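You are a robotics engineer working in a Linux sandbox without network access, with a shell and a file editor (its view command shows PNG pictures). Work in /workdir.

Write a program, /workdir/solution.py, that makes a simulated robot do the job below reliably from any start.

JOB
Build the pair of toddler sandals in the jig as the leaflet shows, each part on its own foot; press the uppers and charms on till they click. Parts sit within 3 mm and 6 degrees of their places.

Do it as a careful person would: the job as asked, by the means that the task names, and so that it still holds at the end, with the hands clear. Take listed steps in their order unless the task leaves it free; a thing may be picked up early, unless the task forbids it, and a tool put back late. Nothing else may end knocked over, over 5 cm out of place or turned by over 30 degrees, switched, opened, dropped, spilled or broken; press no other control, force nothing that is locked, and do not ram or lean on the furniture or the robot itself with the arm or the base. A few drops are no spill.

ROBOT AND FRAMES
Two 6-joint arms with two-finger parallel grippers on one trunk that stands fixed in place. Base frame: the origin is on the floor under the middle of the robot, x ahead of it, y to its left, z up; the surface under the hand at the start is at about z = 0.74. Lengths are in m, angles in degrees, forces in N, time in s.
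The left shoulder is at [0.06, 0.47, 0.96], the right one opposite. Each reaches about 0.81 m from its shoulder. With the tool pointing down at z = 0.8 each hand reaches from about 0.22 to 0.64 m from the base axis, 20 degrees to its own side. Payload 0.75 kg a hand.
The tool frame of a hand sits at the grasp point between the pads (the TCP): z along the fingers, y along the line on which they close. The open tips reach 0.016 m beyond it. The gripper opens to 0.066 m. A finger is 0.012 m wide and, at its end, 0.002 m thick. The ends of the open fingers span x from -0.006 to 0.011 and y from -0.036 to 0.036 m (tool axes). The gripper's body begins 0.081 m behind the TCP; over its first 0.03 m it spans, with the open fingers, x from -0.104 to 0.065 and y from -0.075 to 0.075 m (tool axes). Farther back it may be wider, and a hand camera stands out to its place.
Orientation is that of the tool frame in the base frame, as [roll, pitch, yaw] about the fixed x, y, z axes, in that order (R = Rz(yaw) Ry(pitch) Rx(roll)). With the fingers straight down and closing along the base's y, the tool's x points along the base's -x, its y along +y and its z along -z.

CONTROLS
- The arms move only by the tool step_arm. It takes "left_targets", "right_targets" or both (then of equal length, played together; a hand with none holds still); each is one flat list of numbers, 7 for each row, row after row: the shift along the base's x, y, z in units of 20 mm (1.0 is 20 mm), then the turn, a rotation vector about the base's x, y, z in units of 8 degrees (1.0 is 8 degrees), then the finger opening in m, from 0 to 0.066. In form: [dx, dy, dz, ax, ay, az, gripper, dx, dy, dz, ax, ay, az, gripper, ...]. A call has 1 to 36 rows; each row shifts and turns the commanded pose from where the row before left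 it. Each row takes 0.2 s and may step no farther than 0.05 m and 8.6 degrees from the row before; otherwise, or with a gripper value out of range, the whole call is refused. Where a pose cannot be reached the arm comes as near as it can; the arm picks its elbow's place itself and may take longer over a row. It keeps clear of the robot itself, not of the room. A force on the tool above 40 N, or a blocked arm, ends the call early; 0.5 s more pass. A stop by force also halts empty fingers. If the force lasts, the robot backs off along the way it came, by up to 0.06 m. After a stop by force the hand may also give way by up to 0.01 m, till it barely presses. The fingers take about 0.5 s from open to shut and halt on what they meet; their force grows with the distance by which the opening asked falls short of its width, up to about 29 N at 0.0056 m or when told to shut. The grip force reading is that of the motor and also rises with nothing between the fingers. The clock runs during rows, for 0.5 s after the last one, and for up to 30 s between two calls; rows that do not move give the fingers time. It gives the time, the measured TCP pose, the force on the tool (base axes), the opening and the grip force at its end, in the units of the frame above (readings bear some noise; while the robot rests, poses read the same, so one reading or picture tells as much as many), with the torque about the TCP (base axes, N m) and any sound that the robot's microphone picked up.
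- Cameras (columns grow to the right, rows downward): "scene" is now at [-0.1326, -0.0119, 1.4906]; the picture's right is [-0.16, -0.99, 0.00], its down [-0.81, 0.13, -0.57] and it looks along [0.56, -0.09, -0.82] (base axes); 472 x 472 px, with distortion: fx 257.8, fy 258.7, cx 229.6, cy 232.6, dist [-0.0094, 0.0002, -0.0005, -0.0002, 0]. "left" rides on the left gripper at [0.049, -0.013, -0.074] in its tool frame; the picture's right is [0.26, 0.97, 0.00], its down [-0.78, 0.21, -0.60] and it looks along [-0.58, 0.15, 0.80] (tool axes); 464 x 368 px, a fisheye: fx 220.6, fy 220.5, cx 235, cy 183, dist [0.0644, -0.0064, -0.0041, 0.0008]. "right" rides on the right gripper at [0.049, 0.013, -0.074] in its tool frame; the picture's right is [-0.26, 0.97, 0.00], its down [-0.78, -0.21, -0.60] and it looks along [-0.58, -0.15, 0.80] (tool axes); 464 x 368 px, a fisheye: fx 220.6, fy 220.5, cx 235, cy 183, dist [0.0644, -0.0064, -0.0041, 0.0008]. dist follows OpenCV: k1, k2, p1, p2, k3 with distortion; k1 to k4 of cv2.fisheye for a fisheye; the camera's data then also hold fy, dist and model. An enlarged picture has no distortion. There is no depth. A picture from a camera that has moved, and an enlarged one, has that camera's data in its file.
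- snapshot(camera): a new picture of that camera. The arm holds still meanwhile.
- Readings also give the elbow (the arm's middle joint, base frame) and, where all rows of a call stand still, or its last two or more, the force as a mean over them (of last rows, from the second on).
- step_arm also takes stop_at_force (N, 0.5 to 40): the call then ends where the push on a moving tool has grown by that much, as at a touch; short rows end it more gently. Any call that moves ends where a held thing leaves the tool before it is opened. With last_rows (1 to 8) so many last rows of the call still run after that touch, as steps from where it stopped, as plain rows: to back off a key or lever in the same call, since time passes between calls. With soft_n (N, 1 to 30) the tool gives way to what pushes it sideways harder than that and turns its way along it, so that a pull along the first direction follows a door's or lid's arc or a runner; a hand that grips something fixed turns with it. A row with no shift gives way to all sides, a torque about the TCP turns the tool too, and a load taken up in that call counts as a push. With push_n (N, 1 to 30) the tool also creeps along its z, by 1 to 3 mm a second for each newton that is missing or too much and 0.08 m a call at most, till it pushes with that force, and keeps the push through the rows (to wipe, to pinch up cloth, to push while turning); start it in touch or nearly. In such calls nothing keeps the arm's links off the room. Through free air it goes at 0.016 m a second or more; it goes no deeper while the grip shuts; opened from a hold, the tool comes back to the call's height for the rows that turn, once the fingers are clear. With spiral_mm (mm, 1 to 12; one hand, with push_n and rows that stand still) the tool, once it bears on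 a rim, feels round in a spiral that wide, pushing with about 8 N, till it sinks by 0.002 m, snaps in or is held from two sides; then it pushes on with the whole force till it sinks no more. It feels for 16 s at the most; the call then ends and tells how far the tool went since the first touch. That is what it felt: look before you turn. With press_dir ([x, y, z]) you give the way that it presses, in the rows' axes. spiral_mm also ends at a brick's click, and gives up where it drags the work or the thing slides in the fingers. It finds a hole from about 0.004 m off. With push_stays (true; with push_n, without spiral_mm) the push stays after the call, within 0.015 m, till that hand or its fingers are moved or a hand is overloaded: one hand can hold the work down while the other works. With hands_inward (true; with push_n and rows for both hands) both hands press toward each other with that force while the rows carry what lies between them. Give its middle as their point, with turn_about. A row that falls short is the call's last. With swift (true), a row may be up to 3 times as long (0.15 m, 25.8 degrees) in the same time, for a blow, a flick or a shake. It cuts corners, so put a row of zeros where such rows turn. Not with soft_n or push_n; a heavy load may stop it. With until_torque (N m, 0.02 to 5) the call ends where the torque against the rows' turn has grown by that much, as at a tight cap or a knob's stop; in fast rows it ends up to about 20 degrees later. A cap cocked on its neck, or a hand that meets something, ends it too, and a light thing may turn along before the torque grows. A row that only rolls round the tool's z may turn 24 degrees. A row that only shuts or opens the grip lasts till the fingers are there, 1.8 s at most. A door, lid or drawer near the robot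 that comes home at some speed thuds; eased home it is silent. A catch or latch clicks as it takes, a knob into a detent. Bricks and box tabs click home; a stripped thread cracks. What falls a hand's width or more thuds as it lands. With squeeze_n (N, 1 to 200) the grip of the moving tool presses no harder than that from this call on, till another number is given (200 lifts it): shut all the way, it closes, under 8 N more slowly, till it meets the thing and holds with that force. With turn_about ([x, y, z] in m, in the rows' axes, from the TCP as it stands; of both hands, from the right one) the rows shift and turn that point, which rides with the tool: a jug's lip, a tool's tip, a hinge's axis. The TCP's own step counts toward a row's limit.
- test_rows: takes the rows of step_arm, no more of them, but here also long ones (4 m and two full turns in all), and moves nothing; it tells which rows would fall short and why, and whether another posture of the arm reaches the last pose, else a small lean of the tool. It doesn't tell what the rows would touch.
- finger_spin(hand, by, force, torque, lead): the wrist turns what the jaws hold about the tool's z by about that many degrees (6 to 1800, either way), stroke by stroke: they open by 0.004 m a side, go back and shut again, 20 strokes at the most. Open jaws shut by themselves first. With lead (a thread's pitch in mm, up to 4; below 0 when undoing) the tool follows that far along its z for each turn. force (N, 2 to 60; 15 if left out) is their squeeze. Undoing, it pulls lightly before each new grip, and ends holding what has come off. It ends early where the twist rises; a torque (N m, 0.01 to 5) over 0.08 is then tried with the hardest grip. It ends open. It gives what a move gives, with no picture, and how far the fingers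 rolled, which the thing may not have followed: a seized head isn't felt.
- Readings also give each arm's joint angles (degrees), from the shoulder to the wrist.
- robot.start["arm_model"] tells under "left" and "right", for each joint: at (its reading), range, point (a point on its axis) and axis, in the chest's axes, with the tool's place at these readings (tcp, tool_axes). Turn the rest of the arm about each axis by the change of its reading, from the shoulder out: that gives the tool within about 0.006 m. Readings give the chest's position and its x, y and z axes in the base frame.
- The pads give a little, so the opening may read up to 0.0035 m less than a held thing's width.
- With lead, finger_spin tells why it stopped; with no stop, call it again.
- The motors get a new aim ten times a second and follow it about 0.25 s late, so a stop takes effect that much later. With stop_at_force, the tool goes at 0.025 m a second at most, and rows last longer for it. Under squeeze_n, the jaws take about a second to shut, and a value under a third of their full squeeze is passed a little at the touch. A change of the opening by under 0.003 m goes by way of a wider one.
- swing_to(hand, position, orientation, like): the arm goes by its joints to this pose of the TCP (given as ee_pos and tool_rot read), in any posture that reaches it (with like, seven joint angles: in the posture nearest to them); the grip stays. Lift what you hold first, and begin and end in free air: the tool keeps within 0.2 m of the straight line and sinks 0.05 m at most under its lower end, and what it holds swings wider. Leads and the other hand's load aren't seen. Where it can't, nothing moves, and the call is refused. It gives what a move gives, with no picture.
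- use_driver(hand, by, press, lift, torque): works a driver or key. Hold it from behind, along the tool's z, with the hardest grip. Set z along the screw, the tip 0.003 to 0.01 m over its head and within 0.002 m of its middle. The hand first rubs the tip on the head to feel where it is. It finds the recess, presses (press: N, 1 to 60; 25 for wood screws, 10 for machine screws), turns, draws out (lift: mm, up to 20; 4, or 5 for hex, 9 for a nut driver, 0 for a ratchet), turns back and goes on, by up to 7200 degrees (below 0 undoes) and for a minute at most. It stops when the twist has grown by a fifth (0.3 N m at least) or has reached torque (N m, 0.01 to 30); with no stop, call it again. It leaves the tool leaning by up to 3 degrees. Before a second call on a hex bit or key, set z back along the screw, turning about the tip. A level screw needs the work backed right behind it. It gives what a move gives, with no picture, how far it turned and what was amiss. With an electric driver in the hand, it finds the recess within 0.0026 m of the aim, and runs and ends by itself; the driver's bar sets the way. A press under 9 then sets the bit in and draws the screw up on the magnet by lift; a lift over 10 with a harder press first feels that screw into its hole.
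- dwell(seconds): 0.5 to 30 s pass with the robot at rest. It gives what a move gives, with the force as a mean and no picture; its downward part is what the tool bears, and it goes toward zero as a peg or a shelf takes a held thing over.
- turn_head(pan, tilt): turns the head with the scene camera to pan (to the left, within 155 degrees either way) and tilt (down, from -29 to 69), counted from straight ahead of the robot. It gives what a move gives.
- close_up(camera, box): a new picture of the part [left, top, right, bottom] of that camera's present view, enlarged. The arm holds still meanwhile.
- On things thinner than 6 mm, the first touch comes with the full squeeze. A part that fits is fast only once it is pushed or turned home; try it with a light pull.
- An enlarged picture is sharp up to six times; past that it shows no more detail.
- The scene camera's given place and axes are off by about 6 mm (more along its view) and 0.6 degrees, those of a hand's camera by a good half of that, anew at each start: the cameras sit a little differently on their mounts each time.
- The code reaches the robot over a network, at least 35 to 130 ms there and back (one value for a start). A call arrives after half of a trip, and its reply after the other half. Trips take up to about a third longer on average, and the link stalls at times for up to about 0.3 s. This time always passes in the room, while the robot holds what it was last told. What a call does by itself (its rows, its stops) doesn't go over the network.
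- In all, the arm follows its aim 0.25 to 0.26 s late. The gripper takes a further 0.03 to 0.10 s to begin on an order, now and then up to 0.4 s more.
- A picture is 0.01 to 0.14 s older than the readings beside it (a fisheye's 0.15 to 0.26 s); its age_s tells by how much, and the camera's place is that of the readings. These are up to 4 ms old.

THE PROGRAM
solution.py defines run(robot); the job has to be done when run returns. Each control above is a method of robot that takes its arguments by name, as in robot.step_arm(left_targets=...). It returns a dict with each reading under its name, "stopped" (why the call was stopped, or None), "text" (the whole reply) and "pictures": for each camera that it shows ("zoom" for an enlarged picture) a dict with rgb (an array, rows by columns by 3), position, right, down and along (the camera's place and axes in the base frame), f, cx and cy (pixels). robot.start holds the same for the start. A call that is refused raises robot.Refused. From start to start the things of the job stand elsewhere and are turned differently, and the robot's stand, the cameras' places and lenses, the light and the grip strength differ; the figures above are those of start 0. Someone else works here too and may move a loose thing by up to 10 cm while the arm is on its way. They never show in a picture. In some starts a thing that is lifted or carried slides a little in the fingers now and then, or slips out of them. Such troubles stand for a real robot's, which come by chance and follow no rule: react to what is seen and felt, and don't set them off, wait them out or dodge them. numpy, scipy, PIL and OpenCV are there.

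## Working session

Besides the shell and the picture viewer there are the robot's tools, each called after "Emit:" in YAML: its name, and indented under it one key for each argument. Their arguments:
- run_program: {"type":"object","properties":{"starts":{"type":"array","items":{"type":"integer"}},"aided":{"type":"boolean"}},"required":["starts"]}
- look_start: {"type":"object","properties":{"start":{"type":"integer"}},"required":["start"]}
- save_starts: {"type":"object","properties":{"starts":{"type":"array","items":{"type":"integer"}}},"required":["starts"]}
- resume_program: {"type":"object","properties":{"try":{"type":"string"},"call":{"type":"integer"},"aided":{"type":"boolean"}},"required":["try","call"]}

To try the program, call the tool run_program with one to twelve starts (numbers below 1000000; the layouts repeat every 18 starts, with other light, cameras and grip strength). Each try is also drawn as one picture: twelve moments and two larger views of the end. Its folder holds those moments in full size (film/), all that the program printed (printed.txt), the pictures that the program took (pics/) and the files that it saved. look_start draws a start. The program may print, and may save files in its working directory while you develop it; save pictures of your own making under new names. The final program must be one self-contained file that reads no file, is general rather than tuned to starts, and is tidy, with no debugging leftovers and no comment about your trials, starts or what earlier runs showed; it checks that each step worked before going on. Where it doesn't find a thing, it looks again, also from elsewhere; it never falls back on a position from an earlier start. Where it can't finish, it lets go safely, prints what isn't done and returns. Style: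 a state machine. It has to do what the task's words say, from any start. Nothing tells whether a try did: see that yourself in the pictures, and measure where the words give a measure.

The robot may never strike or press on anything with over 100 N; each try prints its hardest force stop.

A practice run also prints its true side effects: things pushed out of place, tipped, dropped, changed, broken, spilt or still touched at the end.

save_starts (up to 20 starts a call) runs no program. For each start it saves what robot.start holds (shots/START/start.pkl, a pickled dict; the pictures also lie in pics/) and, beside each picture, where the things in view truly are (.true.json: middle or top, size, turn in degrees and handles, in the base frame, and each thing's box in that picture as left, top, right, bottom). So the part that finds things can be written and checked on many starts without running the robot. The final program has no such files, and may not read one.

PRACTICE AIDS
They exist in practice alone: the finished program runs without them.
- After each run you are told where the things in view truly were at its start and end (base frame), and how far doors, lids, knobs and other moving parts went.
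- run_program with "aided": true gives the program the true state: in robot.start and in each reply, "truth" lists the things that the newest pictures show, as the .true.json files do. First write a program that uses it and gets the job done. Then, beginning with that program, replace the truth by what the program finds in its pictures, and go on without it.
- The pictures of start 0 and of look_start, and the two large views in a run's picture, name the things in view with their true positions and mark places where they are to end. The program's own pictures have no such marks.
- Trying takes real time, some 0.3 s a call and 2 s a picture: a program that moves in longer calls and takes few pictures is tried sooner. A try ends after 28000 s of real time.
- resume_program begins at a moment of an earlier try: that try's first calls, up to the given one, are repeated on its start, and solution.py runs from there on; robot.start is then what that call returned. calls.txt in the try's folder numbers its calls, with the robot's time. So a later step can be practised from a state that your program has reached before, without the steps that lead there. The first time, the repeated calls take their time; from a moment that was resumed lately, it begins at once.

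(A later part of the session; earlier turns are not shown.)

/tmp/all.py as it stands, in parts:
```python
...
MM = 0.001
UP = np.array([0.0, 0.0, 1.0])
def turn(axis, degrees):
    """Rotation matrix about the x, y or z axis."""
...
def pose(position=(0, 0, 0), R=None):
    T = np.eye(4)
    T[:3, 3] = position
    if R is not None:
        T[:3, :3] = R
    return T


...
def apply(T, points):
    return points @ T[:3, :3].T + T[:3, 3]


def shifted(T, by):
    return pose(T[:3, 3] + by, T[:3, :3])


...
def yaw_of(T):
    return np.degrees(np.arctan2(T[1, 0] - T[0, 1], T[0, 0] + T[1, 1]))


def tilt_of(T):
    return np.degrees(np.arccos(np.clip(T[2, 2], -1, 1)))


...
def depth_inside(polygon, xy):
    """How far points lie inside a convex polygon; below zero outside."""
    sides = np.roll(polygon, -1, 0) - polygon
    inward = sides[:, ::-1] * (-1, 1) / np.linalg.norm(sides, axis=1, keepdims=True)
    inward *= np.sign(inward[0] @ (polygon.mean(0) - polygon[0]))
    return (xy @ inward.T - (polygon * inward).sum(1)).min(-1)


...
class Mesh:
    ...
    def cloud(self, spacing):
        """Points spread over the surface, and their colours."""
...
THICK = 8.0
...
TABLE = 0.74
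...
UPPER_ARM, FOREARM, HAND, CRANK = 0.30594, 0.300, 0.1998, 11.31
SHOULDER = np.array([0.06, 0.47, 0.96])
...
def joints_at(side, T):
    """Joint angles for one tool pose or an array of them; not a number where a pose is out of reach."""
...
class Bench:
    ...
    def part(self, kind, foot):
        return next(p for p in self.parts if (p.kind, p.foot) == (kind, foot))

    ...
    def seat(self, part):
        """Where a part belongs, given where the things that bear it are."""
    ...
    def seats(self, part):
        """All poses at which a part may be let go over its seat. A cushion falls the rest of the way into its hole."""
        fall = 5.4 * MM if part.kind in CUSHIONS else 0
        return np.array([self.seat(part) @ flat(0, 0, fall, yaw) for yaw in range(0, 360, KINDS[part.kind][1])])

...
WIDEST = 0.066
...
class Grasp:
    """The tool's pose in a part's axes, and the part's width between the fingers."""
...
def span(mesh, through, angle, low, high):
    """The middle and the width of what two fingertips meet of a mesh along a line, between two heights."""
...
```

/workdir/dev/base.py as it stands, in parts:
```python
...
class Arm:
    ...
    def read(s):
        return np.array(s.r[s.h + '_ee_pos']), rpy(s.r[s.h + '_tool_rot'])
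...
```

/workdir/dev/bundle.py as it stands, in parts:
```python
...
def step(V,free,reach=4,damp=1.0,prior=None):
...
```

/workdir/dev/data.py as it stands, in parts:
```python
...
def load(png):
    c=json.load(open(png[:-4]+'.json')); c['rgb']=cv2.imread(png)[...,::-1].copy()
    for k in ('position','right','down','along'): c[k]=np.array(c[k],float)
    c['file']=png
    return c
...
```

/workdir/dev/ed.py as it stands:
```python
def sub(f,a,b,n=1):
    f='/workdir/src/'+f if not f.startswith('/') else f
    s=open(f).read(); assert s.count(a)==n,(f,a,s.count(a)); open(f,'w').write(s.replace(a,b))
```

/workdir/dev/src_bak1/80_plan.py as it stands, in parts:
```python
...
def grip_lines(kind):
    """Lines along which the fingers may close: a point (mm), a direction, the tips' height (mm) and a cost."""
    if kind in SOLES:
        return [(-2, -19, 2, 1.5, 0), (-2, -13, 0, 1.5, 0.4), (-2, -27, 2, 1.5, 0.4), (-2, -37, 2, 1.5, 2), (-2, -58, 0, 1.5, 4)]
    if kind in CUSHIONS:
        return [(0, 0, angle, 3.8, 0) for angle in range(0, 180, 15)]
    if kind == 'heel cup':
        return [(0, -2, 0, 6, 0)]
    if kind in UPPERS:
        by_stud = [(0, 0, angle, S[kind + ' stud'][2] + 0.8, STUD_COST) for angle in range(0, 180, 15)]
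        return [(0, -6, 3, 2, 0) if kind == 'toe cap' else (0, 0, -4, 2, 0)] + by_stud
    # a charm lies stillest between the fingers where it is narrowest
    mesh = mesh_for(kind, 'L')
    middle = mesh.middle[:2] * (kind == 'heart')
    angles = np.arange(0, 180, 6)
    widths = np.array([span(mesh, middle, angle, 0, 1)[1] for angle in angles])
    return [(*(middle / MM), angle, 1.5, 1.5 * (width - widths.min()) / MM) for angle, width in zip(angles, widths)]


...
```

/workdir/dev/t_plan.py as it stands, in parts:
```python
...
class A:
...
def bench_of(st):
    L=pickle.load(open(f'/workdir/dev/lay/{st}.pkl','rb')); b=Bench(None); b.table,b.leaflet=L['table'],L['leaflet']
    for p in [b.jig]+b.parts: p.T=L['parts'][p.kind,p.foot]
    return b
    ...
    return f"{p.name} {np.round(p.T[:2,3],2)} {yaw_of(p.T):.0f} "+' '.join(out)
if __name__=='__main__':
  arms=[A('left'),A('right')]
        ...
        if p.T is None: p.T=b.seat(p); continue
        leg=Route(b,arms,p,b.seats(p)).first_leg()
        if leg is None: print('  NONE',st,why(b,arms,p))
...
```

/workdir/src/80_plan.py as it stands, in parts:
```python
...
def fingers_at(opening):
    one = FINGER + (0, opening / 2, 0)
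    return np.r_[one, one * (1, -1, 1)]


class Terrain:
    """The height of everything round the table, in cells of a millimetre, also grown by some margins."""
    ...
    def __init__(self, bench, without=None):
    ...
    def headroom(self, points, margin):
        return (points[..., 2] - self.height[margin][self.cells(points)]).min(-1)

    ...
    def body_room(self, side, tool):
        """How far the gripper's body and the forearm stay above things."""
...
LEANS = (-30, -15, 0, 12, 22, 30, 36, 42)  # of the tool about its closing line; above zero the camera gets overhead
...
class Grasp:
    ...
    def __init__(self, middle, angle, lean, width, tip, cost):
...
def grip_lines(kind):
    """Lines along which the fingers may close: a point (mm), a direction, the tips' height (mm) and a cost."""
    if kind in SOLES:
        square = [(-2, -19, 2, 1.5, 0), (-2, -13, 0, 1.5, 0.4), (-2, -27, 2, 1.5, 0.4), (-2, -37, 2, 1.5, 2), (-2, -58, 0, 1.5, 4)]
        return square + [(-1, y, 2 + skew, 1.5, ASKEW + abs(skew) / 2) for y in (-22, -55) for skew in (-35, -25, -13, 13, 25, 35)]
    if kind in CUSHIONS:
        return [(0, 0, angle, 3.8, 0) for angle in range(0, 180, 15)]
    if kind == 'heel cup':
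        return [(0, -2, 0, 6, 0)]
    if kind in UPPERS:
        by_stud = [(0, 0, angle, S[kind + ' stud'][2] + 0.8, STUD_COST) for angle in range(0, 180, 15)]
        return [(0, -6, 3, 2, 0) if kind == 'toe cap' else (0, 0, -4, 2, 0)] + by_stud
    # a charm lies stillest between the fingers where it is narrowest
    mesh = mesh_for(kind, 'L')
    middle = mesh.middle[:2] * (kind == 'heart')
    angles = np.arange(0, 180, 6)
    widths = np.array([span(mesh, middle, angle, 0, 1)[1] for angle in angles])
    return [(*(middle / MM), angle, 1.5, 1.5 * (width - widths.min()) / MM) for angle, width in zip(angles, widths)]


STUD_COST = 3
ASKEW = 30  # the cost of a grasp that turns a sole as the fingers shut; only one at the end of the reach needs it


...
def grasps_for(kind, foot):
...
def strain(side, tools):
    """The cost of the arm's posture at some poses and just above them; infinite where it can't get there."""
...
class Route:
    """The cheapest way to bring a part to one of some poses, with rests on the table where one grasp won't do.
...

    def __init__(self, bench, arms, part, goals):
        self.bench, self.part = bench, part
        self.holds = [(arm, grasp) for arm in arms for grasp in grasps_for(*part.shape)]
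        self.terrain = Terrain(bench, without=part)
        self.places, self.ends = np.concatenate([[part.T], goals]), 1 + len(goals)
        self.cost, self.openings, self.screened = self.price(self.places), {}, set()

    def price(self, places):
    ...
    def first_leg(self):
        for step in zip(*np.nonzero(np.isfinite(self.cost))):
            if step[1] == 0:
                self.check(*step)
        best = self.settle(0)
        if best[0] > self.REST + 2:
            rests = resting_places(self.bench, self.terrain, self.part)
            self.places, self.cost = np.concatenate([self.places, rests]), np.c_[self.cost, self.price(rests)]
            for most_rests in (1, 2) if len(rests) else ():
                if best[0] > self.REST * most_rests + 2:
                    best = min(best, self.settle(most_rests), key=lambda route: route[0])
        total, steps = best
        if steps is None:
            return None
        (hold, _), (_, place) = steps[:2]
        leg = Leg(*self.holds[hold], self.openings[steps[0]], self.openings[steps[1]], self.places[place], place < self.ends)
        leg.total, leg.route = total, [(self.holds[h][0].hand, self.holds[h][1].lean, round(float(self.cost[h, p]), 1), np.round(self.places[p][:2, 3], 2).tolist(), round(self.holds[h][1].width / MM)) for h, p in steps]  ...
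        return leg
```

```bash
cd /workdir; cat > /tmp/t.py <<'EOF'
exec(open('/workdir/dev/t_plan.py').read().split("if __name__")[0])
b=bench_of(6); p=b.part('footbed','L'); print(p.T[:3,3],yaw_of(p.T), b.table, b.leaflet)
for f in glob.glob('/workdir/shots/6/pics/*scene*.true.json'):
    t=json.load(open(f)); t=t.get('things',t) if isinstance(t,dict) else t
    for x in t:
        if 'footbed' in x['name']: print(x)
st=pickle.load(open('/workdir/shots/6/start.pkl','rb'))
for j in st['arm_model']['left']['joints'] if 'joints' in st['arm_model']['left'] else st['arm_model']['left'].items(): print(j)
mesh=p.mesh
for y in (60,40,20,0,-22,-55,-62):
  for ang in (-45,-35,-25,0,25,35,45):
    middle,width=span(mesh,np.array([-1,y])*MM,ang,0.0015,0.0075)
    if width>0.064: continue
    best=None
    for about in (0,180):
      for lean in (-45,-42,-36,-30,30,36,42,46):
        g=Grasp(middle,ang+about,lean,width,0.0015,0); T=p.T@g.T
        q=joints_at(1,T); d=np.linalg.norm(T[:3,3]-HAND*T[:3,2]-SHOULDER)
        if best is None or d<best[0]: best=(d,about,lean,q)
    print(y,ang,round(width*1e3),best)
EOF
python3 /tmp/t.py
```

```text
[0.74 0.35 0.74] 146.3821822756269 [[ 0.29 -0.61]
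 [ 0.29  0.59]
 [ 0.91  0.59]
 [ 0.91 -0.61]] [[ 0.72  0.22]
 [ 0.71 -0.19]]
{'name': 'left footbed', 'centre': [0.738, 0.354, 0.744], 'size': [0.063, 0.159, 0.008], 'yaw': 146.0, 'tilt': 0, 'foot_top_z': [0.74, 0.748]}
{'name': 'right footbed', 'centre': [0.56, -0.204, 0.744], 'size': [0.063, 0.159, 0.008], 'yaw': -88.0, 'tilt': 0, 'foot_top_z': [0.74, 0.748], 'box': [270, 245, 289, 276]}
('at', [60.07, 12.57, 0.0, 72.35, 0.02, 96.35, 59.75])
('range', [[-175.0, 175.0], [-104.0, 70.0], [0.0, 0.0], [2.0, 178.0], [-175.0, 175.0], [-105.0, 126.0], [-175.0, 175.0]])
('point', [[0.06, 0.47, -0.048], [0.06, 0.47, 0.0], [0.06, 0.47, 0.0], [0.1216, 0.363, 0.2798], [0.221, 0.1904, 0.2975], [0.2707, 0.1041, 0.3064], [0.2695, 0.1061, 0.2017]])
('axis', [[0.0, 0.0, -1.0], [0.8666, 0.499, 0.0], [0.0, 0.0, 0.0], [0.8666, 0.499, 0.0], [-0.4971, 0.8632, -0.0884], [0.8666, 0.499, -0.0003], [0.0114, -0.0192, 0.9998]])
('slides', [False, False, False, False, False, False, False])
('tcp', [0.2685, 0.1079, 0.1067])
('tool_axes', [[-0.9999, 0.0046, 0.0107], [0.0048, 0.9998, 0.0192], [-0.0106, 0.0192, -0.9998]])
60 -25 61 (np.float64(0.5720045944982389), 180, 46, array([ 24.98,  66.33,  49.84, -53.23,  48.39, -92.14]))
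60 0 59 (np.float64(0.6369186490434676), 0, -45, array([27., nan, nan, nan, nan, nan]))
60 25 64 (np.float64(0.6690708233398667), 180, -30, array([5.83,  nan,  nan,  nan,  nan,  nan]))
40 0 62 (np.float64(0.6405556645205825), 180, 46, array([25.68,   nan,   nan,   nan,   nan,   nan]))
20 0 63 (np.float64(0.6438456314216987), 180, 46, array([23.91,   nan,   nan,   nan,   nan,   nan]))
0 -25 63 (np.float64(0.5929653518421437), 180, 46, array([  19.83,   73.41,   35.07,  -47.37,   49.65, -104.03]))
0 0 57 (np.float64(0.6488676652512168), 180, 46, array([22.18,   nan,   nan,   nan,   nan,   nan]))
-22 -25 60 (np.float64(0.5972062182439367), 180, 46, array([  17.66,   75.48,   30.79,  -45.45,   49.67, -108.  ]))
-22 0 48 (np.float64(0.6548302415781457), 180, 46, array([20.31,   nan,   nan,   nan,   nan,   nan]))
-22 25 59 (np.float64(0.7070610412251555), 0, -30, array([16.41,   nan,   nan,   nan,   nan,   nan]))
-55 -35 60 (np.float64(0.5907361146362512), 180, 46, array([  12.85,   72.46,   37.04,  -41.56,   37.59, -119.61]))
-55 -25 56 (np.float64(0.6064612034086647), 180, 46, array([14.59,   nan,   nan,   nan,   nan,   nan]))
-55 0 50 (np.float64(0.6607320295589193), 180, 46, array([17.46,   nan,   nan,   nan,   nan,   nan]))
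-55 25 52 (np.float64(0.7158189073512787), 0, -30, array([13.9,  nan,  nan,  nan,  nan,  nan]))
-55 35 55 (np.float64(0.7065791448104166), 180, -30, array([-2.37,   nan,   nan,   nan,   nan,   nan]))
-55 45 61 (np.float64(0.6827604881802597), 180, -45, array([-5.89,   nan,   nan,   nan,   nan,   nan]))
-62 -45 61 (np.float64(0.5827010803837399), 180, 46, array([  10.48,   69.52,   43.15,  -34.93,   27.9 , -132.75]))
-62 -35 55 (np.float64(0.5942392832290946), 180, 46, array([  12.36,   73.99,   33.87,  -39.91,   38.53, -121.91]))
-62 -25 52 (np.float64(0.609710256287374), 180, 46, array([14.05,   nan,   nan,   nan,   nan,   nan]))
-62 0 49 (np.float64(0.6625712489049603), 180, 46, array([16.87,   nan,   nan,   nan,   nan,   nan]))
-62 25 50 (np.float64(0.7163647650327164), 0, -30, array([13.39,   nan,   nan,   nan,   nan,   nan]))
-62 35 52 (np.float64(0.7083673169523594), 180, -30, array([-2.83,   nan,   nan,   nan,   nan,   nan]))
-62 45 56 (np.float64(0.6845243064385796), 180, -45, array([-6.32,   nan,   nan,   nan,   nan,   nan]))
```

```bash
cd /workdir; ls shots/6/pics; python3 -c "
import cv2
im=cv2.imread('shots/6/pics/000_scene.png'); cv2.imwrite('/tmp/a.png',cv2.resize(im[60:330],None,fx=2.5,fy=2.5,interpolation=cv2.INTER_CUBIC))"
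```

```text
000_left.json
000_left.png
000_left.true.json
000_right.json
000_right.png
000_right.true.json
000_scene.json
000_scene.png
000_scene.true.json
```

View /tmp/a.png

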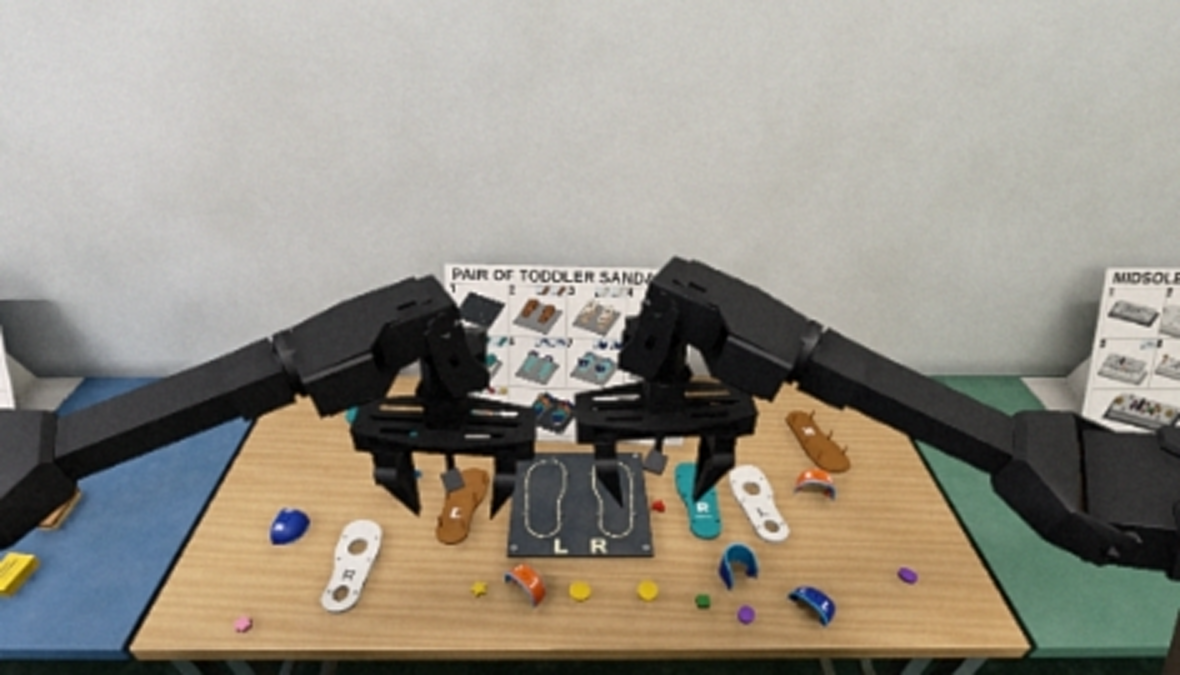

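```bash
cd /workdir; cat > /tmp/e.py <<'EOF'
exec(open('/workdir/dev/ed.py').read())
sub('80_plan.py','''        square = [(-2, -19, 2, 1.5, 0), (-2, -13, 0, 1.5, 0.4), (-2, -27, 2, 1.5, 0.4), (-2, -37, 2, 1.5, 2), (-2, -58, 0, 1.5, 4)]
        return square + [(-1, y, 2 + skew, 1.5, ASKEW + abs(skew) / 2) for y in (-22, -55) for skew in (-35, -25, -13, 13, 25, 35)]
''','''        return [(-2, -19, 2, 1.5, 0), (-2, -13, 0, 1.5, 0.4), (-2, -27, 2, 1.5, 0.4), (-2, -37, 2, 1.5, 2), (-2, -58, 0, 1.5, 4)]
''')
sub('80_plan.py','STUD_COST = 3\nASKEW = 30  # the cost of a grasp that turns a sole as the fingers shut; only one at the end of the reach needs it\n','STUD_COST = 3\n')
sub('80_plan.py','''    def __init__(self, bench, arms, part, goals):
        self.bench, self.part = bench, part
        self.holds = [(arm, grasp) for arm in arms for grasp in grasps_for(*part.shape)]
        self.terrain = Terrain(bench, without=part)
        self.places, self.ends = np.concatenate([[part.T], goals]), 1 + len(goals)
        self.cost, self.openings, self.screened = self.price(self.places), {}, set()
''','''    def __init__(self, bench, arms, part, held=None):
        """`held` is the hold in which the part is already, if it is in a hand."""
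        self.bench, self.part = bench, part
        self.holds = [(arm, grasp) for arm in arms for grasp in grasps_for(*part.shape)] + [held] * bool(held)
        self.terrain = Terrain(bench, without=part)
        self.places = np.concatenate([[part.T], bench.seats(part)])
        self.ends = len(self.places)
        self.cost, self.openings, self.screened = self.price(self.places), {}, set()
        if held:
            self.cost[:-1, 0], self.cost[-1, 0] = np.inf, 0
            self.openings[len(self.holds) - 1, 0] = WIDEST
''')
sub('80_plan.py','''            if step[1] == 0:
''','''            if step[1] == 0 and step not in self.openings:
''')
s=open('/workdir/src/80_plan.py').read()
s+='''

def plan_drag(bench, arms, part):
    """For a sole that no grasp reaches: an arm, the pose of its shut fingers on the sole, and a pull that brings it nearer."""
    terrain = Terrain(bench)
    others = Terrain(bench, without=part)
    outline = apply(part.T, part.mesh.cloud(8 * MM)[0]) * (1, 1, 0) + UP * (TABLE + MM)
    options = []
    for arm in arms:
        for y in (62, 45, 8, -10, -30):
            spot = apply(part.T, np.array([0, y, THICK]) * MM)
            outward = np.degrees(np.arctan2(*(spot - SHOULDER * (1, arm.side, 1))[1::-1]))
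            for lean in (22, 30, 36, 42):
                tool = Grasp(spot, outward - 90, lean, 0, spot[2], 0).T
                if terrain.body_room(arm.side, tool) < 0.006 or terrain.headroom(apply(tool, fingers_at(0)), 2) < -MM:
                    continue
                for veer in range(-60, 61, 20):
                    for length in (0.04, 0.07, 0.1):
                        pull = turn('z', outward + veer) @ (-length, 0, 0)
                        swept = np.concatenate([outline + share * pull for share in (0.3, 0.6, 1)])
                        cost = strain(arm.side, np.array([tool, shifted(tool, pull)])).sum() - 30 * length * np.cos(np.radians(veer))
                        if others.headroom(swept, 12) > 0 and depth_inside(bench.table, swept[:, :2]).min() > 0.01:
                            options.append((cost + np.linalg.norm(spot - part.middle()) * 10, arm, tool, pull))
    cost, *drag = min(options, key=lambda option: option[0], default=[np.inf])
    return drag if np.isfinite(cost) else None
'''
open('/workdir/src/80_plan.py','w').write(s)
EOF
python3 /tmp/e.py; sed -i 's/Route(b,arms,p,b.seats(p))/Route(b,arms,p)/' dev/t_plan.py
cat > /tmp/t.py <<'EOF'
exec(open('/workdir/dev/t_plan.py').read().split("if __name__")[0])
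arms=[A('left'),A('right')]
for st,k,f in ((6,'footbed','L'),(1,'footbed','L'),(11,'footbed','L'),(10,'outsole','R')):
    b=bench_of(st); p=b.part(k,f)
    for o in b.parts:
        if o is p: break
        o.T=b.seat(o); o.state='placed'
    t0=time.time(); d=plan_drag(b,arms,p); print(st,p.T[:2,3],d and (d[0].hand,d[1][:3,3],tilt_of(d[1]),d[2],joints_at(d[0].side,d[1])),time.time()-t0)
    if d:
        p.T=shifted(p.T,d[2]); leg=Route(b,arms,p).first_leg(); print(leg and leg.route)
EOF
python3 /tmp/t.py
```

```text
6 [0.74 0.35] None 1.307389736175537
1 [0.71 0.41] None 0.5802597999572754
11 [0.72 0.42] None 0.6150035858154297
10 [ 0.68 -0.59] None 0.35034728050231934/tmp/all.py:1312: RuntimeWarning: invalid value encountered in cast
  index = np.clip(((points[..., :2] - self.CORNER) / MM).astype(int), 0, np.subtract(self.CELLS, 1))
```

```bash
cd /workdir; cat > /tmp/t.py <<'EOF'
exec(open('/workdir/dev/t_plan.py').read().split("if __name__")[0])
arms=[A('left'),A('right')]
b=bench_of(1); part=b.part('footbed','L'); terrain=Terrain(b); arm=arms[0]; print(part.T)
for y in (62,8):
  spot = apply(part.T, np.array([0, y, THICK]) * MM)
  outward = np.degrees(np.arctan2(*(spot - SHOULDER * (1, arm.side, 1))[1::-1]))
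  for lean in (22,30,36,42):
    tool = Grasp(spot, outward - 90, lean, 0, spot[2], 0).T
    print(y,lean,outward,joints_at(1,tool),terrain.body_room(arm.side, tool),terrain.headroom(apply(tool, fingers_at(0)), 2),strain(1,tool))
EOF
python3 /tmp/t.py
```

```text
[[-0.94  0.35 -0.    0.71]
 [-0.35 -0.94 -0.    0.41]
 [-0.   -0.    1.    0.74]
 [ 0.    0.    0.    1.  ]]
62 22 -9.666039344820756 [  9.67  69.98  30.99   0.    57.03 180.  ] 0.042775817158213325 -2.6151271370622453e-08 inf
62 30 -9.666039344820756 [  9.67  62.    49.84   0.    38.16 180.  ] 0.02241686645889518 -2.6151271370622453e-08 inf
62 36 -9.666039344820756 [  9.67  58.88  58.85   0.    26.27 180.  ] 0.006467355281313147 -2.6151271370622453e-08 inf
62 42 -9.666039344820756 [  9.67  57.16  65.58   0.    15.26 180.  ] -0.009910433647369099 -2.6151271370622453e-08 inf
8 22 -5.564549682380579 [   5.56   60.55   50.13   -0.     47.32 -180.  ] 0.043553144005847755 -3.4761528100446526e-09 inf
8 30 -5.564549682380579 [   5.56   55.86   62.49    0.     31.65 -180.  ] 0.023348628941142646 -3.4761528100446526e-09 inf
8 36 -5.564549682380579 [   5.56   53.72   69.66   -0.     20.62 -180.  ] 0.007399117763560614 -3.4761528100446526e-09 inf
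8 42 -5.564549682380579 [   5.56   52.62   75.32   -0.     10.06 -180.  ] -0.008978671165121632 -6.308079758543528e-08 inf
```

```bash
cd /workdir; cat > /tmp/e.py <<'EOF'
s=open('/workdir/src/80_plan.py').read()
s=s[:s.index('def plan_drag')]+'''def plan_drag(bench, arms, part):
    """For a sole that no grasp reaches: an arm, the pose of its shut fingers on the sole, and a pull that brings it nearer."""
    terrain, others = Terrain(bench), Terrain(bench, without=part)
    outline = apply(part.T, part.mesh.cloud(8 * MM)[0]) * (1, 1, 0) + UP * (TABLE + MM)
    spots = [(y, apply(part.T, np.array([0, y, THICK]) * MM)) for y in (62, 6, -10, -30, -72)]
    tools = np.array([Grasp(spot, angle, lean, 0, spot[2], 0).T for _, spot in spots for angle in range(0, 360, 20) for lean in LEANS])
    off_middle = np.repeat([abs(y) / 60 for y, _ in spots], len(tools) // len(spots))
    options = []
    for arm in arms:
        inward = (SHOULDER * (1, arm.side, 1) - part.middle()) * (1, 1, 0)
        for veer in range(-60, 61, 20):
            for length in (0.04, 0.07, 0.1):
                pull = turn('z', veer) @ inward * length / np.linalg.norm(inward)
                swept = np.concatenate([outline + share * pull for share in (0.3, 0.6, 1)])
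                if others.headroom(swept, 12) > 0 and depth_inside(bench.table, swept[:, :2]).min() > 0.01:
                    cost = strain(arm.side, tools) + strain(arm.side, pose(pull) @ tools) + off_middle - 40 * length * np.cos(np.radians(veer))
                    options += [(c, arm, tool, pull) for c, tool in zip(cost, tools) if np.isfinite(c)]
    for _, arm, tool, pull in sorted(options, key=lambda option: option[0]):
        if (terrain.headroom(apply(tool, fingers_at(0)), 3) > -MM
                and all(terrain.body_room(arm.side, shifted(tool, share * pull)) > 0.008 for share in (0, 0.3, 0.6, 1))):
            return arm, tool, pull
    return None
'''
open('/workdir/src/80_plan.py','w').write(s)
EOF
python3 /tmp/e.py
cat > /tmp/t.py <<'EOF'
exec(open('/workdir/dev/t_plan.py').read().split("if __name__")[0])
arms=[A('left'),A('right')]
for st,k,f in ((6,'footbed','L'),(1,'footbed','L'),(11,'footbed','L'),(10,'outsole','R')):
    b=bench_of(st); p=b.part(k,f)
    for o in b.parts:
        if o is p: break
        o.T=b.seat(o); o.state='placed'
    t0=time.time(); d=plan_drag(b,arms,p); print(st,p.T[:2,3],d and (d[0].hand,d[1][:3,3],tilt_of(d[1]),d[2],joints_at(d[0].side,d[1])),time.time()-t0)
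    if d:
        p.T=shifted(p.T,d[2]); leg=Route(b,arms,p).first_leg(); print(leg and leg.route)
EOF
python3 /tmp/t.py
```

```text
6 [0.74 0.35] ('left', array([0.73, 0.35, 0.76]), np.float64(144.00000000000003), array([-0.09,  0.05,  0.  ]), array([  6.02,  63.6 ,  49.05,  23.87,  36.18, 140.55])) 1.2219085693359375
[('left', 22, 0.9, [0.65, 0.4], 49), ('left', 22, 0.2, [0.4, 0.25], 49), ('left', 30, 0.2, [0.4, 0.25], 49), ('left', 30, 0.4, [0.56, 0.04], 49)]
1 [0.71 0.41] ('left', array([0.7 , 0.43, 0.76]), np.float64(150.0), array([-0.07,  0.07,  0.  ]), array([ -0.7 ,  56.91,  60.31,  24.  ,  38.88, 133.67])) 0.3721649646759033
[('left', 22, 0.2, [0.64, 0.48], 49), ('left', 22, 0.2, [0.51, 0.05], 49)]
11 [0.72 0.42] ('left', array([0.71, 0.44, 0.76]), np.float64(144.00000000000003), array([-0.09,  0.04,  0.  ]), array([ -2.47,  58.89,  58.83,  33.02,  35.38, 124.84])) 0.5535264015197754
[('left', 30, 0.2, [0.63, 0.46], 49), ('left', 30, 0.4, [0.56, 0.05], 49)]
10 [ 0.68 -0.59] ('right', array([ 0.67, -0.59,  0.76]), np.float64(144.00000000000003), array([-0.1 ,  0.02,  0.  ]), array([-19.88,  55.98,  64.92,  41.97,  42.24, 102.5 ])) 0.3515031337738037
[('right', 22, 0.3, [0.58, -0.57], 49), ('right', 22, 0.2, [0.51, -0.21], 49)]
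```

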